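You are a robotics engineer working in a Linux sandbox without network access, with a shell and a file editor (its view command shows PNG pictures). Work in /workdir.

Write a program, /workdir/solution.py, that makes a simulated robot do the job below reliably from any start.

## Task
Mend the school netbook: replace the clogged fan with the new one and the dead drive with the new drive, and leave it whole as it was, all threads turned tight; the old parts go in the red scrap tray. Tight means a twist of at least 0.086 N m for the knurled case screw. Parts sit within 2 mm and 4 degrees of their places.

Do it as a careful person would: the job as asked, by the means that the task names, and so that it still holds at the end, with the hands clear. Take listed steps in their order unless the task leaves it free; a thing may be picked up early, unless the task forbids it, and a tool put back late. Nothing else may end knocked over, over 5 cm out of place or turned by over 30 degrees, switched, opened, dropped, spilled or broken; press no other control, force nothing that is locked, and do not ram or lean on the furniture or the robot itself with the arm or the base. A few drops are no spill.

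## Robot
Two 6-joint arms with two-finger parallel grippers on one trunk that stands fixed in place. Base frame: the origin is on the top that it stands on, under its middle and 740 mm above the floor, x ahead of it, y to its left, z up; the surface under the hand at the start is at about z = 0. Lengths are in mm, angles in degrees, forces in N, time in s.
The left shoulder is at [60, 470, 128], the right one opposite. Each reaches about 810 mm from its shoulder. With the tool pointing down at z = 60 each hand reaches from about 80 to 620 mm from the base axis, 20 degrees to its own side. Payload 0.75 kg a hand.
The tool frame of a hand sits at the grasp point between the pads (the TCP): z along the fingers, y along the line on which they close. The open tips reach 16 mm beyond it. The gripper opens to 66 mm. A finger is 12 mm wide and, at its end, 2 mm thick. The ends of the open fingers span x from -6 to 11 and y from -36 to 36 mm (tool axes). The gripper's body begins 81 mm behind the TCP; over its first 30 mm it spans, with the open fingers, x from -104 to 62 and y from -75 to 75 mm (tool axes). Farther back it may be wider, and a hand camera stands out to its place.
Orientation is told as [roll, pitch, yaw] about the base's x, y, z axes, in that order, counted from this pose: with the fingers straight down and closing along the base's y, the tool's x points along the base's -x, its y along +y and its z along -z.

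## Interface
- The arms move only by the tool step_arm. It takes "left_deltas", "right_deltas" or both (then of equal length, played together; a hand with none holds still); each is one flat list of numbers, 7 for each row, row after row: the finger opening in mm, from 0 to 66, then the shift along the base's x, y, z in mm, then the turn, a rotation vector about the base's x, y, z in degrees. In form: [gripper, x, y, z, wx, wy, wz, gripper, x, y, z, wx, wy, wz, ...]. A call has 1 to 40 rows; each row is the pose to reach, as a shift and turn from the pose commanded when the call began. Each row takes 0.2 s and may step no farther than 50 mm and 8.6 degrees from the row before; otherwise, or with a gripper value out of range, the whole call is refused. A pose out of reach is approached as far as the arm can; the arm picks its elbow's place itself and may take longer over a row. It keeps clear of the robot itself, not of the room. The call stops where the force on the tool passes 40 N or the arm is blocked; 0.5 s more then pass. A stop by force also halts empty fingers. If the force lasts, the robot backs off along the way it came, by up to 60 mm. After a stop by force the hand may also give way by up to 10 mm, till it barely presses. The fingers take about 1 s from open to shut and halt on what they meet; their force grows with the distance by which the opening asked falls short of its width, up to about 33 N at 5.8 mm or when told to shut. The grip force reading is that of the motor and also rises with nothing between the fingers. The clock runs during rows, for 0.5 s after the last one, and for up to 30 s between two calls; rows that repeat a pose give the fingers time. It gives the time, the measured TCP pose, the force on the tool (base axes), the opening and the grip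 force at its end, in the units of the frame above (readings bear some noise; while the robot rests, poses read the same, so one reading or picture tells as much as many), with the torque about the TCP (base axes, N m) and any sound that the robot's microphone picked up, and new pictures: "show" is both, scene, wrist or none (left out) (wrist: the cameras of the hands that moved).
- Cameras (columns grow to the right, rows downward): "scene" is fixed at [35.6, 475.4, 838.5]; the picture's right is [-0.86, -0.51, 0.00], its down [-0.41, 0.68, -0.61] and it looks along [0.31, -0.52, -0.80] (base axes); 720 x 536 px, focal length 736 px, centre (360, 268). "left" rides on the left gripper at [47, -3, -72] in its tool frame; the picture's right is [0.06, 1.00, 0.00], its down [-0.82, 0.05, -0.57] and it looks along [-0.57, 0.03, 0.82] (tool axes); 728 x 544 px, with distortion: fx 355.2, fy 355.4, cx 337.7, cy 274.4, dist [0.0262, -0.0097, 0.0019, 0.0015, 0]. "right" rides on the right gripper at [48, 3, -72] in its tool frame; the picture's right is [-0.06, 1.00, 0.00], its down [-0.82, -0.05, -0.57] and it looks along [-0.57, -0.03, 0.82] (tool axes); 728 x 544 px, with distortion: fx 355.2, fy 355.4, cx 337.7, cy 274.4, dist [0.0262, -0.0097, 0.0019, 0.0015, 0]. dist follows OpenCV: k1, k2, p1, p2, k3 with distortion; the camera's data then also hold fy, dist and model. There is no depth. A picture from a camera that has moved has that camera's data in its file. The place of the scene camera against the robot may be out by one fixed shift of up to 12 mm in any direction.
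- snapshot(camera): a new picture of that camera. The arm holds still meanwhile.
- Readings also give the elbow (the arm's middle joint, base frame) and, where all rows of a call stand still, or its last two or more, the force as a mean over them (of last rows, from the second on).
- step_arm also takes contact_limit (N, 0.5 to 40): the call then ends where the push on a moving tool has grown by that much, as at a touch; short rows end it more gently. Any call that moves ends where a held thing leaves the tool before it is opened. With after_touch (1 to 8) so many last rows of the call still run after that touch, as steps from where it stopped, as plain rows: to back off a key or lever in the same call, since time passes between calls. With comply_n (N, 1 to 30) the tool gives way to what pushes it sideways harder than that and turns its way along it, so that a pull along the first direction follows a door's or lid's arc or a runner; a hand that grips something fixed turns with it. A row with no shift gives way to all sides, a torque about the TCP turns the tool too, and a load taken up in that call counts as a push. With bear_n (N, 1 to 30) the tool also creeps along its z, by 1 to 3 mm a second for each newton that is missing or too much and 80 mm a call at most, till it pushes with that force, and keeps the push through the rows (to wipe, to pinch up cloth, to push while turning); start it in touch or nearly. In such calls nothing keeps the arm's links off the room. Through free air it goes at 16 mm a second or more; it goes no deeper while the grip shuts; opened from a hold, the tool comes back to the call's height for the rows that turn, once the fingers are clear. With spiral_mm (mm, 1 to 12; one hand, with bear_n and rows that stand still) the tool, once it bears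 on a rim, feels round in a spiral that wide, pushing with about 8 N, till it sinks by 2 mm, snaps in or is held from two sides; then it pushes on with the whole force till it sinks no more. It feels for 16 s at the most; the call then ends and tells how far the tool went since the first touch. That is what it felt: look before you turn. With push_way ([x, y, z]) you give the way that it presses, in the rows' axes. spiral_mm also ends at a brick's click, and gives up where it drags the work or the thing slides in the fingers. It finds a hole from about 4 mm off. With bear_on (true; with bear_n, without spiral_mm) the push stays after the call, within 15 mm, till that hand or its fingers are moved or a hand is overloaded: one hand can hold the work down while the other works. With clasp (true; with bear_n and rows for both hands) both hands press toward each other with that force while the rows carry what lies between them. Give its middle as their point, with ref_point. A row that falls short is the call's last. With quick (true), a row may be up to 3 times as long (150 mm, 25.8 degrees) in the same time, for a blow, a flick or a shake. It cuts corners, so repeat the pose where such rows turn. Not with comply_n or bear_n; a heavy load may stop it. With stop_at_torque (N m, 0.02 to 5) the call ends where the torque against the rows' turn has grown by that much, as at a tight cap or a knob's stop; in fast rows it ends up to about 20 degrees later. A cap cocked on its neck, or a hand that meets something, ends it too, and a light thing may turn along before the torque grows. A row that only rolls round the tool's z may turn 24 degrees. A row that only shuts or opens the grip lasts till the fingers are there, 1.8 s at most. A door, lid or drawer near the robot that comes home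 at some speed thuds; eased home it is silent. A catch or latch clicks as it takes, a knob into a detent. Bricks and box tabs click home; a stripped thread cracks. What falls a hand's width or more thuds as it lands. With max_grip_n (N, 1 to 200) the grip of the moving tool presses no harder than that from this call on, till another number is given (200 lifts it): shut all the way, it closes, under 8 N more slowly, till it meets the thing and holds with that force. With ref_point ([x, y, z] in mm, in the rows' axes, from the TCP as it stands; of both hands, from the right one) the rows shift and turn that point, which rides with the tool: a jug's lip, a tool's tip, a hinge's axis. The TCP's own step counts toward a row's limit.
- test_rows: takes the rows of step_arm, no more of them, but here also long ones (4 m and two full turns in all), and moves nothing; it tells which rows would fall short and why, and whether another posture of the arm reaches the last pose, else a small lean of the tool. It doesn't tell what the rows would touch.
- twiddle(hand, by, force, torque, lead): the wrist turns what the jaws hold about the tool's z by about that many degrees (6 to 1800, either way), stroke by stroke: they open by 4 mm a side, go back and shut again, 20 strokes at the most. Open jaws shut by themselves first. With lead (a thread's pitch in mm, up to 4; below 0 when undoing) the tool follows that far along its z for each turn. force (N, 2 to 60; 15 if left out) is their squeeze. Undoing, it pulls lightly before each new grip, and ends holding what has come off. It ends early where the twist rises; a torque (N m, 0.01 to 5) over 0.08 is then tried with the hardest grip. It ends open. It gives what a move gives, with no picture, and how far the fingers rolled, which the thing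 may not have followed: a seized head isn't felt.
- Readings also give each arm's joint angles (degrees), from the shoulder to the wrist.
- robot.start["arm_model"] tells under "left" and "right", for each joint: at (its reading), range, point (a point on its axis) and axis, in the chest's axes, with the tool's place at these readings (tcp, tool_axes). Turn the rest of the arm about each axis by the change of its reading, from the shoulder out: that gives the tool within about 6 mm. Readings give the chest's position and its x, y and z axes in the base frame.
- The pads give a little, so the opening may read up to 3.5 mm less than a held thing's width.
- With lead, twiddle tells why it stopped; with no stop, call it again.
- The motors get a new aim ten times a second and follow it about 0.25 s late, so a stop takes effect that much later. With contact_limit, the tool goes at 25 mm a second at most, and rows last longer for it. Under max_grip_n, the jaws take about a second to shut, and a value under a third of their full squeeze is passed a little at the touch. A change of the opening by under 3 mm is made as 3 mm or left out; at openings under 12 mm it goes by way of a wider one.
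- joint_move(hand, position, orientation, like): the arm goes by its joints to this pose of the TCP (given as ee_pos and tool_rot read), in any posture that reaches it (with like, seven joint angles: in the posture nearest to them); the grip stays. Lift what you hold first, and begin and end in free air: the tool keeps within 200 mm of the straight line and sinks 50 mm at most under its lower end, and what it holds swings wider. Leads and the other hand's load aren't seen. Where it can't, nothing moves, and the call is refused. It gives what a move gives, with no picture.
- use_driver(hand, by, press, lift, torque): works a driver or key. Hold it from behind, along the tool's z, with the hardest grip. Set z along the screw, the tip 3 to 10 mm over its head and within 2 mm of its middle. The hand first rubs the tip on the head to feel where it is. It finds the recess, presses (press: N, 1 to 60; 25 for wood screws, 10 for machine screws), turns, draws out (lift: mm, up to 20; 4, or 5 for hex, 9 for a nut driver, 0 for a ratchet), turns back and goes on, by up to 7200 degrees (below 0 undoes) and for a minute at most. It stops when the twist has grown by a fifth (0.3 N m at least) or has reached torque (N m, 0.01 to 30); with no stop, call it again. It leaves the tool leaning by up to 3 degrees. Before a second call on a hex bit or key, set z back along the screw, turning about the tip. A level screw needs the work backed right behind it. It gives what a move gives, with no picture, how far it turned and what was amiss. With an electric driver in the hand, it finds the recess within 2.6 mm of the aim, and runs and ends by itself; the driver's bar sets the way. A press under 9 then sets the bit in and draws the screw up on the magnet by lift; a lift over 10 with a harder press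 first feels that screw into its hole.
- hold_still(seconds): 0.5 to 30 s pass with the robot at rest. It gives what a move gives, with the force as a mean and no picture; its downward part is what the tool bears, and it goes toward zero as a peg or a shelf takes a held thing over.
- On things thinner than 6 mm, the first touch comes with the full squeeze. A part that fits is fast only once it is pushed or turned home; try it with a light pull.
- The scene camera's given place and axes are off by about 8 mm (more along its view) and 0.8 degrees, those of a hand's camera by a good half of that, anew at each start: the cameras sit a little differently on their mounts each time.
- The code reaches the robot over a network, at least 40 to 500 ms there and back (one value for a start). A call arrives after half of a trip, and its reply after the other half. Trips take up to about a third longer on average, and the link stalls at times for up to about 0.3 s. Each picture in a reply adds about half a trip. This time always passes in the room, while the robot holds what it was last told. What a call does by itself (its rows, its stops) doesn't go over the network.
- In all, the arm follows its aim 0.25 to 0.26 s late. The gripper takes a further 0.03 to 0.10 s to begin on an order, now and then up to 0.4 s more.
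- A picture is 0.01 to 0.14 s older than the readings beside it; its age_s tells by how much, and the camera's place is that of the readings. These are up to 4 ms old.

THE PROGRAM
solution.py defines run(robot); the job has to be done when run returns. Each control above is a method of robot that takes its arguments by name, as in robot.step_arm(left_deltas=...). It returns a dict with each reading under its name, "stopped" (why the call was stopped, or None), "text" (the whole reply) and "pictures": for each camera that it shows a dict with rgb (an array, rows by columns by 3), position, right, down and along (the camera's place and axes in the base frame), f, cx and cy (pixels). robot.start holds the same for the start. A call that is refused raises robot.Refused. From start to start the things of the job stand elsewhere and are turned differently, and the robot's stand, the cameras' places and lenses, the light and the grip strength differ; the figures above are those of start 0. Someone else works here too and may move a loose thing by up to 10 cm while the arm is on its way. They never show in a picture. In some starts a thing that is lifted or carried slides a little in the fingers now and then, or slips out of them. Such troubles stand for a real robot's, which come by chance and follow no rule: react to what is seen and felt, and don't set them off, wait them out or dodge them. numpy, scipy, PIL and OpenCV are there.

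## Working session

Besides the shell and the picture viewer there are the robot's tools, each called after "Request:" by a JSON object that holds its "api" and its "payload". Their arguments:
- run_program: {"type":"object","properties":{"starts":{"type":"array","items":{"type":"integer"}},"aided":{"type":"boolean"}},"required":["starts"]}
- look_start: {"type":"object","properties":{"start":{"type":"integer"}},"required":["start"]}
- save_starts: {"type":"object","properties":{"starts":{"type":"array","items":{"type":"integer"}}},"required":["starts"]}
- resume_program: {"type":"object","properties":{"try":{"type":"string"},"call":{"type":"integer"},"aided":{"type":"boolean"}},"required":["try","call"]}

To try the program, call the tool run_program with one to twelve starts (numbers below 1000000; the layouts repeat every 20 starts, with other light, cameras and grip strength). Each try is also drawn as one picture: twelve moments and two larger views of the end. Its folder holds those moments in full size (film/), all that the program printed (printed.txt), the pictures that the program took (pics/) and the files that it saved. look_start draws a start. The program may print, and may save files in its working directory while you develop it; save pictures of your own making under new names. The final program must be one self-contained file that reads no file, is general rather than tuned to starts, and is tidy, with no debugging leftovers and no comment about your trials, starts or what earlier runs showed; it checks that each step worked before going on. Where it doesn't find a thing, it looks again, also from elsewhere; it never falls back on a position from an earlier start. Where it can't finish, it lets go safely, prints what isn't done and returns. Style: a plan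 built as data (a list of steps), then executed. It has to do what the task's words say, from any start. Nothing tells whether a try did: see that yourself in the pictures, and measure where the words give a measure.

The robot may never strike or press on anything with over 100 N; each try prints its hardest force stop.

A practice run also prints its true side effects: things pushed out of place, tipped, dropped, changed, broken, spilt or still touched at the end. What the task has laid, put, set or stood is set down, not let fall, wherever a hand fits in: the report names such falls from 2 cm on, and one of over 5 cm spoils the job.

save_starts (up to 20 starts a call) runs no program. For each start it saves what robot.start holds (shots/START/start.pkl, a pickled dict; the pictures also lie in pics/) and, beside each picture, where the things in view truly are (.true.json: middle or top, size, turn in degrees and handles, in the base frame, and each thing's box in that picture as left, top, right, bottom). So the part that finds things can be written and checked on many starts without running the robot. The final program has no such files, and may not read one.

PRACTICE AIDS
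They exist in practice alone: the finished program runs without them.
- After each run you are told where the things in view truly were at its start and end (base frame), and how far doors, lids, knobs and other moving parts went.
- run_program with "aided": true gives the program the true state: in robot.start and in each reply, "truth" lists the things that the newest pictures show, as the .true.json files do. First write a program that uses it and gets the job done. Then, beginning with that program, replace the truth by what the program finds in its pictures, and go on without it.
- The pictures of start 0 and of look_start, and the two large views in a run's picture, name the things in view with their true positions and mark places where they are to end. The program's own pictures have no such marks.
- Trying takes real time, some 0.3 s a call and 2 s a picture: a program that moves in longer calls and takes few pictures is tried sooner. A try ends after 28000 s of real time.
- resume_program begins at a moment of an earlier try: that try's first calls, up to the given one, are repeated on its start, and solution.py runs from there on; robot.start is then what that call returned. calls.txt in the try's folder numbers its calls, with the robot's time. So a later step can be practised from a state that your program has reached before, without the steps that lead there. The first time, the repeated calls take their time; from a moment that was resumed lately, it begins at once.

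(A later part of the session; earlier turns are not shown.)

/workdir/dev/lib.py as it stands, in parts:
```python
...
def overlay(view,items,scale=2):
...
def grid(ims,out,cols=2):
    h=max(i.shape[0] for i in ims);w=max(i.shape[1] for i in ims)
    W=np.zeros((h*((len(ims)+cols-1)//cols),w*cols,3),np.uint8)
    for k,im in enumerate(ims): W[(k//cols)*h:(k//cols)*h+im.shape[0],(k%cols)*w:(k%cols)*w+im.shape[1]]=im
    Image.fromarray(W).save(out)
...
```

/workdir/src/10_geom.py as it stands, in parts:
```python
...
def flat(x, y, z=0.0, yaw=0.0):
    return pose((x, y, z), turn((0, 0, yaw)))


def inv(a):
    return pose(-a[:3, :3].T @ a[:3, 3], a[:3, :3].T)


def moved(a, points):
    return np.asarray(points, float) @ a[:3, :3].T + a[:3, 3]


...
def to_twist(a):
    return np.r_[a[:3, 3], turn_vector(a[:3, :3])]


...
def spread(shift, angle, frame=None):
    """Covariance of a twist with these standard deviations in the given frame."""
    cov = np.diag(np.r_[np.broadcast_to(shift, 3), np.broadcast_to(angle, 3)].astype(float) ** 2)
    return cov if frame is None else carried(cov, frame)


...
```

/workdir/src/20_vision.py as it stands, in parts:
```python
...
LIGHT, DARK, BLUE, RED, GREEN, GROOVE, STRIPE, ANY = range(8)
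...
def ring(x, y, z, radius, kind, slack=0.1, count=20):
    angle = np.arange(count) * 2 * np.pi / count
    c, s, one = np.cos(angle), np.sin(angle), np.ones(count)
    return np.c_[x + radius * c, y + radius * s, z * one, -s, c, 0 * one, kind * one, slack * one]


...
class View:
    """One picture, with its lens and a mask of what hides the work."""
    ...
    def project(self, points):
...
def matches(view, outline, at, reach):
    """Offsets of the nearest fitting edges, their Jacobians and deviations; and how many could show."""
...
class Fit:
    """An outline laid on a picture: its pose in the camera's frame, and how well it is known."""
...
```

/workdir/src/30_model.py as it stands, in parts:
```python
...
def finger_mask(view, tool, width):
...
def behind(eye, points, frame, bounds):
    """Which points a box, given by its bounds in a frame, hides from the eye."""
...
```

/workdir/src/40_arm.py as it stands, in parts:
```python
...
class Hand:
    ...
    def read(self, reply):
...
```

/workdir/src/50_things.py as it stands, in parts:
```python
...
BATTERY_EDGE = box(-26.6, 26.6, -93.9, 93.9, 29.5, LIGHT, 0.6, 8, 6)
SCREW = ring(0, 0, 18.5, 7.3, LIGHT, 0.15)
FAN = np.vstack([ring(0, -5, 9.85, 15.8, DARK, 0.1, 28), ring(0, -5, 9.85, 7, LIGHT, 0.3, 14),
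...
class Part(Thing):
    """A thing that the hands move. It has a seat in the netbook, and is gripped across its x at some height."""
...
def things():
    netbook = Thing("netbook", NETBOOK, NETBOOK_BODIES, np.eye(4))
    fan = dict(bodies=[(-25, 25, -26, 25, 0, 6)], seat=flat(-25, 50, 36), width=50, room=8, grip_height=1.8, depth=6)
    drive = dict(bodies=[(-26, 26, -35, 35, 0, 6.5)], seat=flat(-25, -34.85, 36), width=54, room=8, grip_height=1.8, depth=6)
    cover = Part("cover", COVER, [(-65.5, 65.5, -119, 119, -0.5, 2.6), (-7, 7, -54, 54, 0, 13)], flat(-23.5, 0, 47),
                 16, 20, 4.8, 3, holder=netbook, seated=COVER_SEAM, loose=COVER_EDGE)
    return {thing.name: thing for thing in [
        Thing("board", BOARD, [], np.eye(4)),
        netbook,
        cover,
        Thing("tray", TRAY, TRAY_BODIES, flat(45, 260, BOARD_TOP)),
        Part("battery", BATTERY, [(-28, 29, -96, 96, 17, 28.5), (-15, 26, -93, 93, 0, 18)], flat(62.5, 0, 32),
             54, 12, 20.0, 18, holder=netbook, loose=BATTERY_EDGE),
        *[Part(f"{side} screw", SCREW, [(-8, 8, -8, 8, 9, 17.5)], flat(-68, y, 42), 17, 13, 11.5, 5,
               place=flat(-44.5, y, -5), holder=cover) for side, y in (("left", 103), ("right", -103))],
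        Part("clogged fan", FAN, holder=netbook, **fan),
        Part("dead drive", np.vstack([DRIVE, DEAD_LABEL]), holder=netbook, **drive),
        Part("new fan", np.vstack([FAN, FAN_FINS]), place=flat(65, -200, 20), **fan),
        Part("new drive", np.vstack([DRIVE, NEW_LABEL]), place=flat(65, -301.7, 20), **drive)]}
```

Request:
{"api": "resume_program", "payload": {"try": "012_start3", "call": 65, "aided": true}}

```text
start 3: the program ran to its end; ended at 181 s after 62 calls; force stops 2, the hardest at 40 N; side effects: none; picture: runs/021_start3/film.png
truly, at the start (base frame, mm): new fan middle [410.0, -245.0, 25.0], turned -90.0 degrees; new drive middle [410.0, -350.0, 24.0], turned -90.0 degrees; service cover middle [321.0, -45.0, 54.0], turned -90.0 degrees; knurled case screw middle [277.0, 58.0, 52.0], turned -90.0 degrees; knurled case screw middle [277.0, -148.0, 52.0], turned -90.0 degrees; long-life battery middle [407.0, -45.0, 47.0], turned -90.0 degrees; clogged fan middle [320.0, 5.0, 41.0], turned -90.0 degrees; scrap tray top [390.0, 215.0, 16.0], turned -90.0 degrees; red scrap tray middle [390.0, 215.0, 23.0], turned -90.0 degrees; school netbook middle [345.0, -45.0, 33.0], turned -90.0 degrees; blue work board middle [340.0, -45.0, 11.0], turned -90.0 degrees; netbook leaflet middle [610.0, -70.0, 133.0], turned -90.0 degrees
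truly, at the end (base frame, mm): new fan middle [410.0, -245.0, 25.0], turned -90.0 degrees; new drive middle [410.0, -350.0, 24.0], turned -90.0 degrees; service cover middle [322.0, -44.0, 54.0], turned -90.0 degrees; knurled case screw middle [277.0, 59.0, 52.0], turned -90.0 degrees; knurled case screw middle [277.0, -147.0, 52.0], turned -90.0 degrees; long-life battery middle [407.0, -44.0, 47.0], turned -90.0 degrees; clogged fan middle [320.0, 6.0, 41.0], turned -90.0 degrees; scrap tray top [390.0, 215.0, 16.0], turned -90.0 degrees; school netbook middle [345.0, -44.0, 33.0], turned -90.0 degrees; blue work board middle [340.0, -45.0, 11.0], turned -90.0 degrees; red scrap tray middle [390.0, 215.0, 23.0], turned -90.0 degrees; netbook leaflet middle [610.0, -70.0, 133.0], turned -90.0 degrees
]y20t0 [ 0.2  0.2 -0.3 -0.4  0.0  0.1]
[81] gripped R w 53.7 battery [-227.3 -127.9    0.1   -0.0   -0.0   20.1] T[-227, -128, 15]y20t0 [-0.1  0.4 -0.2 -0.5  0.1  0.0]
[83] in hand R w 53.7 battery [-228.3 -132.2    8.7   -0.9    0.4   20.0] T[-228, -132, 24]y20t1 True [-0.1 -0.1 -0.0  0.0 -0.0  0.0]
[85] in hand R w 53.7 battery [60.3 -0.1 53.2 -0.8  0.7 -0.4] T[60, 0, 68]y0t1 True [-0.0 -0.0 -4.7 -0.1  0.0 -0.1]
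   settle True 8 [ 0.4  0.1  0.8 -0.3  0.3 -0.0]
== over call 93 t=137.6
   !! [105] snap 
     drag -21.6/-10(0.7,1.4) -18.5/-11(1.2,1.2) -16.4/-6(-0.7,-0.8) -12.0/-7(0.3,1.5) -11.5/-3(0.2,1.4) -8.0/-4(0.2,1.1) -7.1/-4(0.1,1.2) -6.4/-2(0.1,1.2) -5.5/2(0.0,1.2) -2.6/1(-0.1,1.0) -1.8/2(0.0,0.5) -0.5/1(-0.2,0.2)
[105] in? R w 53.7 battery [62.9  1.2 32.5 -0.1 -0.2  0.3] T[62, 1, 48]y0t0 [-0.2  0.2  0.5  0.0  0.1 -0.2]
[106] in hand R w 53.7 battery [62.7  0.9 32.8  0.3  0.0  0.0] T[62, 1, 48]y0t0 True [-0.1 -0.2  0.2  0.3  0.2 -0.3]
== bay call 106 t=151.9
     drag 0.0/-3(-0.4,0.2)
[107] in? R w 53.7 battery [63.0  1.0 32.2  0.4 -0.1  0.0] T[62, 1, 47]y0t0 [-0.5  0.2  1.0 -0.0  0.2 -0.2] [ 9.4 10.0  0.8]
[108] in hand R w 53.7 battery [62.7  0.7 32.2 -0.0  0.1  0.0] T[62, 1, 47]y0t0 True [-0.0 -0.3  0.0 -0.4  0.2 -0.0]
[112] released R w 65.6 battery [62.7  0.7 32.2 -0.0  0.2 -0.0] T[62, 1, 47]y0t0 True
== let call 112 t=158.8
     drag -2.1/1(0.3,1.7) -2.1/4(0.3,1.6)
[118] press 10 R w 0.0 battery [62.7  0.7 32.2 -0.0  0.2 -0.0] T[62, 1, 47]y0t0 [-0.1  0.2 -0.0  0.0  0.1 -0.0] [ 1.2  2.4 14.8]
[119] press 15 R w 0.0 battery [62.7  0.7 32.2 -0.0  0.2 -0.0] T[62, 1, 47]y0t0 [-0.1  0.2 -0.1  0.1  0.1  0.0] [-4.8 -6.4 15.7]
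[120] press 20 R w 0.0 battery [62.7  0.7 32.2 -0.0  0.2 -0.0] T[62, 1, 47]y0t0 [-0.0  0.3 -0.1  0.1  0.1 -0.0] [ 3.3  3.7 23.9]
[121] press 25 R w 0.0 battery [62.7  0.7 32.2 -0.0  0.2 -0.0] T[62, 1, 47]y0t0 [-0.0  0.4 -0.0  0.1  0.2 -0.0] [ 3.6  4.2 29.6]
   !! [122] None stopped in row 2 (right hand): the force on the tool passed its limit at 40 N (the readings are from after the
[122] press 30 R w 0.0 battery [62.7  0.7 32.2 -0.0  0.2 -0.0] T[62, 1, 47]y0t0 [ 0.1 -0.2  0.0  0.0  0.3 -0.1] [2.5 3.5 2.3]
   !! [123] None stopped in row 7 (right hand): the force on the tool passed its limit at 40 N (the readings are from after the
[123] press 35 R w 0.0 battery [62.7  0.7 32.2 -0.0  0.2 -0.0] T[62, 1, 47]y0t0 [ 0.1 -0.3 -0.0  0.0  0.5 -0.1] [3.1 4.5 2.5]
[127] end R w 65.6 battery [62.7  0.9 32.4  0.1  0.0 -0.0] T[62, 1, 47]y0t0
```

```bash
cd /workdir
cp -r src src_old1
python3 - <<'E'
import re
p='/workdir/src/50_things.py'; s=open(p).read()
s=s.replace("SCREW = ring(0, 0, 18.5, 7.3, LIGHT, 0.15)",
"SCREW = np.vstack([ring(0, 0, 18.5, 7.3, LIGHT, 0.15), ring(0, 0, 9.7, 8.4, ANY, 0.25), ring(0, 0, 17.4, 8.4, DARK, 0.25)])\nSCREW_BODIES = [(-a, a, -b, b, 9.8, 17.3) for a, b in ((8, 2.1), (7.1, 4.1), (5.8, 5.8), (4.1, 7.1), (2.1, 8))]")
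s=s.replace("""        *[Part(f"{side} screw", SCREW, [(-8, 8, -8, 8, 9, 17.5)], flat(-68, y, 42), 17, 13, 11.5, 5,
               place=flat(-44.5, y, -5), holder=cover) for side, y in (("left", 103), ("right", -103))],""",
"""        *[Part(f"{side} screw", SCREW, SCREW_BODIES, flat(-68, y, 42), 17, 13, 10.8, 8, holder=netbook)
          for side, y in (("left", 103), ("right", -103))],""")
open(p,'w').write(s)
E
cat > dev/s2.py <<'E'
import os; os.environ['PARTS']='10,20,30,40,50,60'
from lib import *
# refine the screw outline on in-hand and resting views
S=pickle.load(open('runs/017_start3/shots.pkl','rb'))
T=things(); ims=[]
for i,n in((3,'left screw'),(5,'left screw'),(11,'right screw'),(13,'right screw'),(29,'left screw'),(1,'left screw'),(9,'right screw'),(17,'right screw')):
    s=S[i]; v=View(s['pic']); v.hidden=finger_mask(v,inv(s['mount']),s['width']); at=s['things'][n]
    o=SCREW; hid=np.any([behind(s['cam'][:3,3],moved(at,o[:,:3]),at,b) for b in SCREW_BODIES],0); o=o[~hid]
    f=Fit(v,o,inv(s['cam'])@at,spread((1,1,2),(.5,.5,.1)))
    idx,off,J,dev,_=matches(v,o,f.at,3); mm=off/np.linalg.norm(J[:,:3],axis=1)
    print(i,round(f.share,2),f.shown,to_twist(s['cam']@f.at),[(z,int((o[idx,2]==z).sum()),round(float(np.median(mm[o[idx,2]==z])),2)) for z in(18.5,17.4,9.7) if (o[idx,2]==z).any()])
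    im=overlay(v,[(o,f.at,f.agreeing)],4); c=(v.project(moved(f.at,(0,0,14)))*4).astype(int); ims.append(im[c[1]-200:c[1]+200,c[0]-200:c[0]+200][::-1,::-1])
grid(ims,'v/a.png',4)
E
python3 dev/s2.py
```

```text
3 0.81 32 [-69.11 103.71  58.15  -0.02   0.1   -0.07] [(18.5, 9, 0.06), (17.4, 11, -0.3), (9.7, 7, -0.34)]
5 0.94 32 [-89.64 245.28  25.65   0.07  -0.18  -0.17] [(18.5, 13, -0.01), (17.4, 11, -0.27), (9.7, 7, -0.44)]
11 0.74 34 [ -69.4  -103.28   57.41   -0.35    0.05    0.14] [(18.5, 12, 0.04), (17.4, 10, -0.6), (9.7, 9, 0.29)]
13 0.69 35 [-90.16 189.56  25.52  -0.31   0.01  -0.03] [(18.5, 12, 0.02), (17.4, 6, -0.54), (9.7, 9, 0.18)]
29 0.84 32 [-67.85 103.23  53.49   0.2   -0.02  -0.29] [(18.5, 10, 0.12), (17.4, 10, -0.18), (9.7, 7, -0.37)]
1 1.0 50 [-68.15 102.96  48.15   0.06  -0.02   0.  ] [(18.5, 20, 0.02), (17.4, 20, -0.3), (9.7, 10, -0.38)]
9 0.79 56 [ -68.62 -102.28   45.98   -0.04   -0.06   -0.  ] [(18.5, 20, 0.03), (17.4, 19, -0.57), (9.7, 16, 0.26)]
17 0.72 53 [-89.36 190.66  14.2    0.01  -0.09  -0.  ] [(18.5, 20, 0.05), (17.4, 16, -0.71), (9.7, 13, -0.16)]
```

View /workdir/v/a.png

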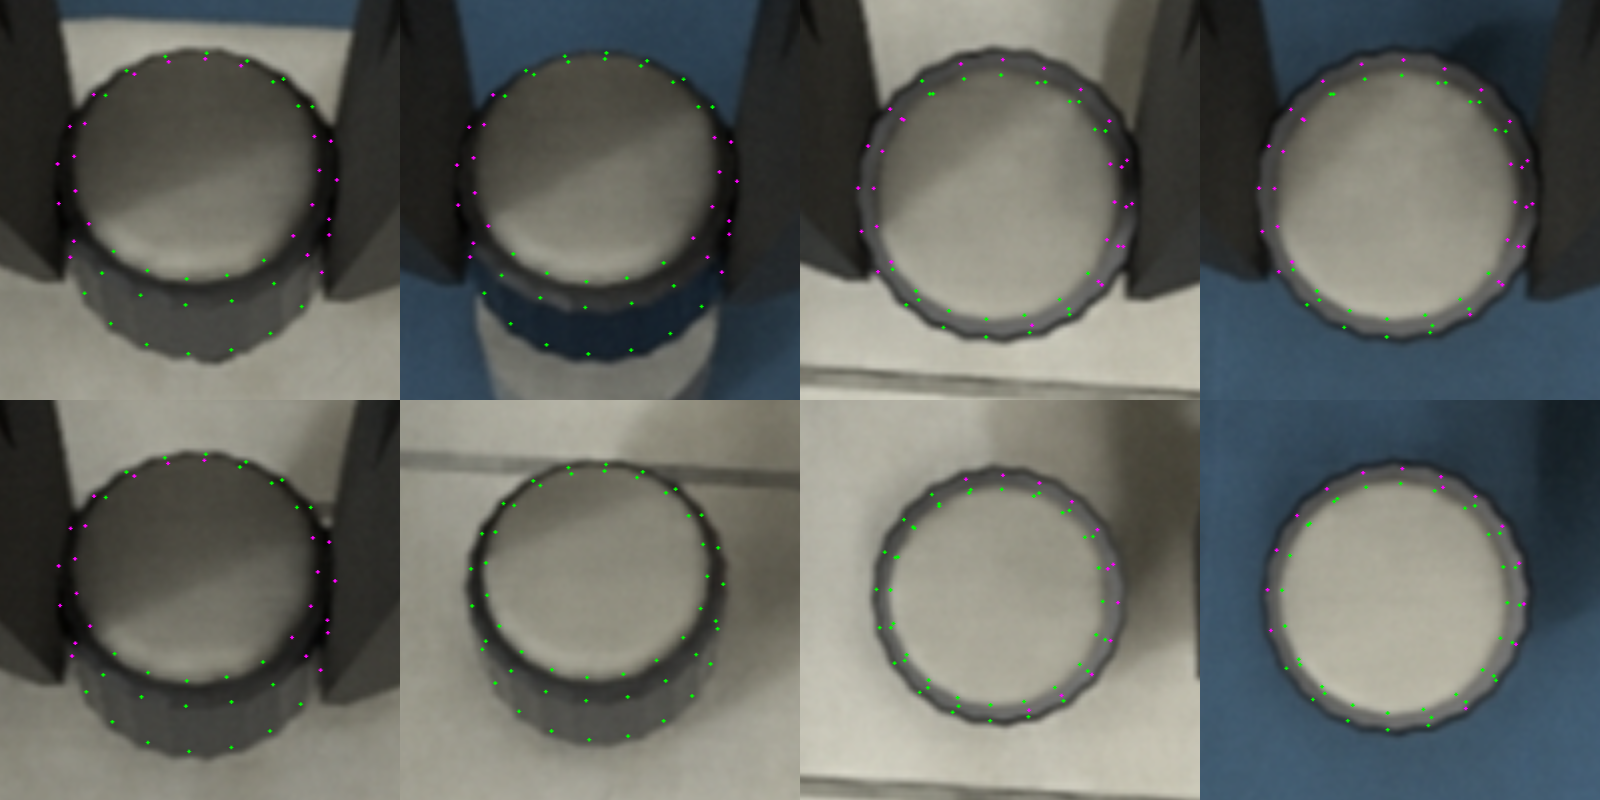

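```bash
cd /workdir && cat > dev/s3.py <<'E'
import os; os.environ['PARTS']='10,20,30,40,50,60'
from lib import *
from scipy.optimize import least_squares
S=pickle.load(open('runs/017_start3/shots.pkl','rb')); S2=pickle.load(open('runs/020_start3/shots.pkl','rb'))
C=[(S[i],'left screw',46.8) for i in(0,1,2,31,32,33,34,30)]+[(S[i],'right screw',46.8) for i in(8,9,10,23,22)]+[(s,'left screw',42.1) for s in S2[1:]]+[(S2[0],'right screw',42.1)]
V=[]
for s,n,z in C:
    v=View(s['pic']); v.hidden=finger_mask(v,inv(s['mount']),s['width']); V.append((v,s,flat(*s['things'][n][:2,3],z)))
def model(p): return np.vstack([ring(0,0,p[1],p[0],LIGHT,.15),ring(0,0,p[3],p[2],ANY,.25),ring(0,0,p[5],p[4],DARK,.25)])
p=np.array([7.3,18.5,8.8,9.5,8.85,17.0])
for it in range(5):
    rows=[];rhs=[]
    for k,(v,s,at) in enumerate(V):
        o=model(p); g=np.repeat(range(3),20); hid=np.any([behind(s['cam'][:3,3],moved(at,o[:,:3]),at,b) for b in BODIES],0) if 0 else np.zeros(60,bool)
        eye=moved(inv(at),s['cam'][:3,3]); face=((eye[:2]-o[:,:2])*o[:,:2]).sum(1)>0
        hid=((g==1)&~face)|((g==2)&face); o=o[~hid]; g=g[~hid]
        f=Fit(v,o,inv(s['cam'])@at,spread((1,1,.01),.01)); idx,off,J,dev,_=matches(v,o,f.at,3)
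        for i,of,j,d in zip(idx,off,J,dev):
            r=np.zeros(6+2*len(V)); rad=o[i,:2]/np.linalg.norm(o[i,:2]); r[2*g[i]]=j[:2]@rad; r[2*g[i]+1]=j[2]; r[6+2*k:8+2*k]=j[:2]; w=1/d/(1+(of/d/2)**2)**.5
            rows.append(r*w); rhs.append(of*w)
    A=np.array(rows); pr=np.zeros((6,A.shape[1])); pr[:,:6]=np.diag([1,3,1,2,1,2])
    x=np.linalg.lstsq(np.vstack([A,pr]),np.r_[rhs,np.zeros(6)],rcond=None)[0]; p+=x[:6]; print(p,np.std(rhs))
for v,s,at in V:
    o=model(p); g=np.repeat(range(3),20); eye=moved(inv(at),s['cam'][:3,3]); face=((eye[:2]-o[:,:2])*o[:,:2]).sum(1)>0
    o1=o[~(((g==1)&~face)|((g==2)&face))]; o2=o[~((g==1)&~face)]
    r=[Fit(v,oo,inv(s['cam'])@at,spread((1,1,3),.01)) for oo in(o1,o2)]
    print(s['tag'],round(s['width']),[(round(f.share,2),to_twist(inv(at)@s['cam']@f.at)[:3]) for f in r],round(np.sqrt(r[0].cov[2,2]),2))
E
python3 dev/s3.py
```

```text
[ 7.33 18.44  8.74  8.78  8.87 17.46] 0.5994991024577297
[ 7.34 18.36  8.73  8.59  8.88 17.46] 0.5539416033916965
[ 7.34 18.29  8.73  8.46  8.88 17.39] 0.5500798848065803
[ 7.35 18.22  8.73  8.37  8.89 17.32] 0.5506712204830522
[ 7.35 18.16  8.73  8.27  8.89 17.27] 0.5539269849274485
184 30 [(0.95, array([-0.46, -0.01, -0.11])), (0.96, array([-0.45, -0.02, -0.06]))] 0.99
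186 30 [(1.0, array([ 0.18, -0.13,  0.25])), (1.0, array([ 0.19, -0.13,  0.25]))] 0.79
188 30 [(1.0, array([-0.17,  0.26,  0.12])), (1.0, array([-0.16,  0.27,  0.12]))] 0.72
348 30 [(0.95, array([-0.1 ,  0.39,  0.45])), (0.96, array([-0.1 ,  0.4 ,  0.42]))] 0.93
351 30 [(0.97, array([0.  , 0.18, 0.34])), (0.98, array([0.  , 0.18, 0.34]))] 0.97
353 30 [(1.0, array([-0.  ,  0.18,  0.15])), (1.0, array([-0.  ,  0.2 ,  0.13]))] 0.79
358 30 [(1.0, array([-0.1 ,  0.37,  0.17])), (0.98, array([-0.11,  0.37,  0.16]))] 0.71
344 16 [(0.92, array([-0.03,  0.3 ,  0.01])), (0.93, array([-0.04,  0.34, -0.04]))] 0.89
217 30 [(1.0, array([ 0.13, -0.32, -0.19])), (1.0, array([ 0.13, -0.32, -0.19]))] 1.08
219 30 [(0.97, array([-0.05, -0.01, -0.86])), (0.97, array([-0.05, -0.01, -0.86]))] 0.98
233 30 [(1.0, array([-0.05,  0.02, -0.77])), (1.0, array([-0.05,  0.02, -0.77]))] 0.87
301 30 [(1.0, array([ 0.05,  0.15, -0.24])), (1.0, array([ 0.05,  0.15, -0.24]))] 1.07
297 16 [(1.0, array([-0.01, -0.18, -1.22])), (1.0, array([-0.01, -0.18, -1.22]))] 1.05
551 30 [(1.0, array([ 0.66, -0.15,  0.83])), (1.0, array([ 0.66, -0.15,  0.84]))] 0.99
557 30 [(0.97, array([ 0.06, -0.17,  0.88])), (0.98, array([ 0.11, -0.13,  0.79]))] 0.8
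496 30 [(0.8, array([-0.15, -0.22,  0.71])), (0.8, array([-0.14, -0.21,  0.74]))] 0.86
```

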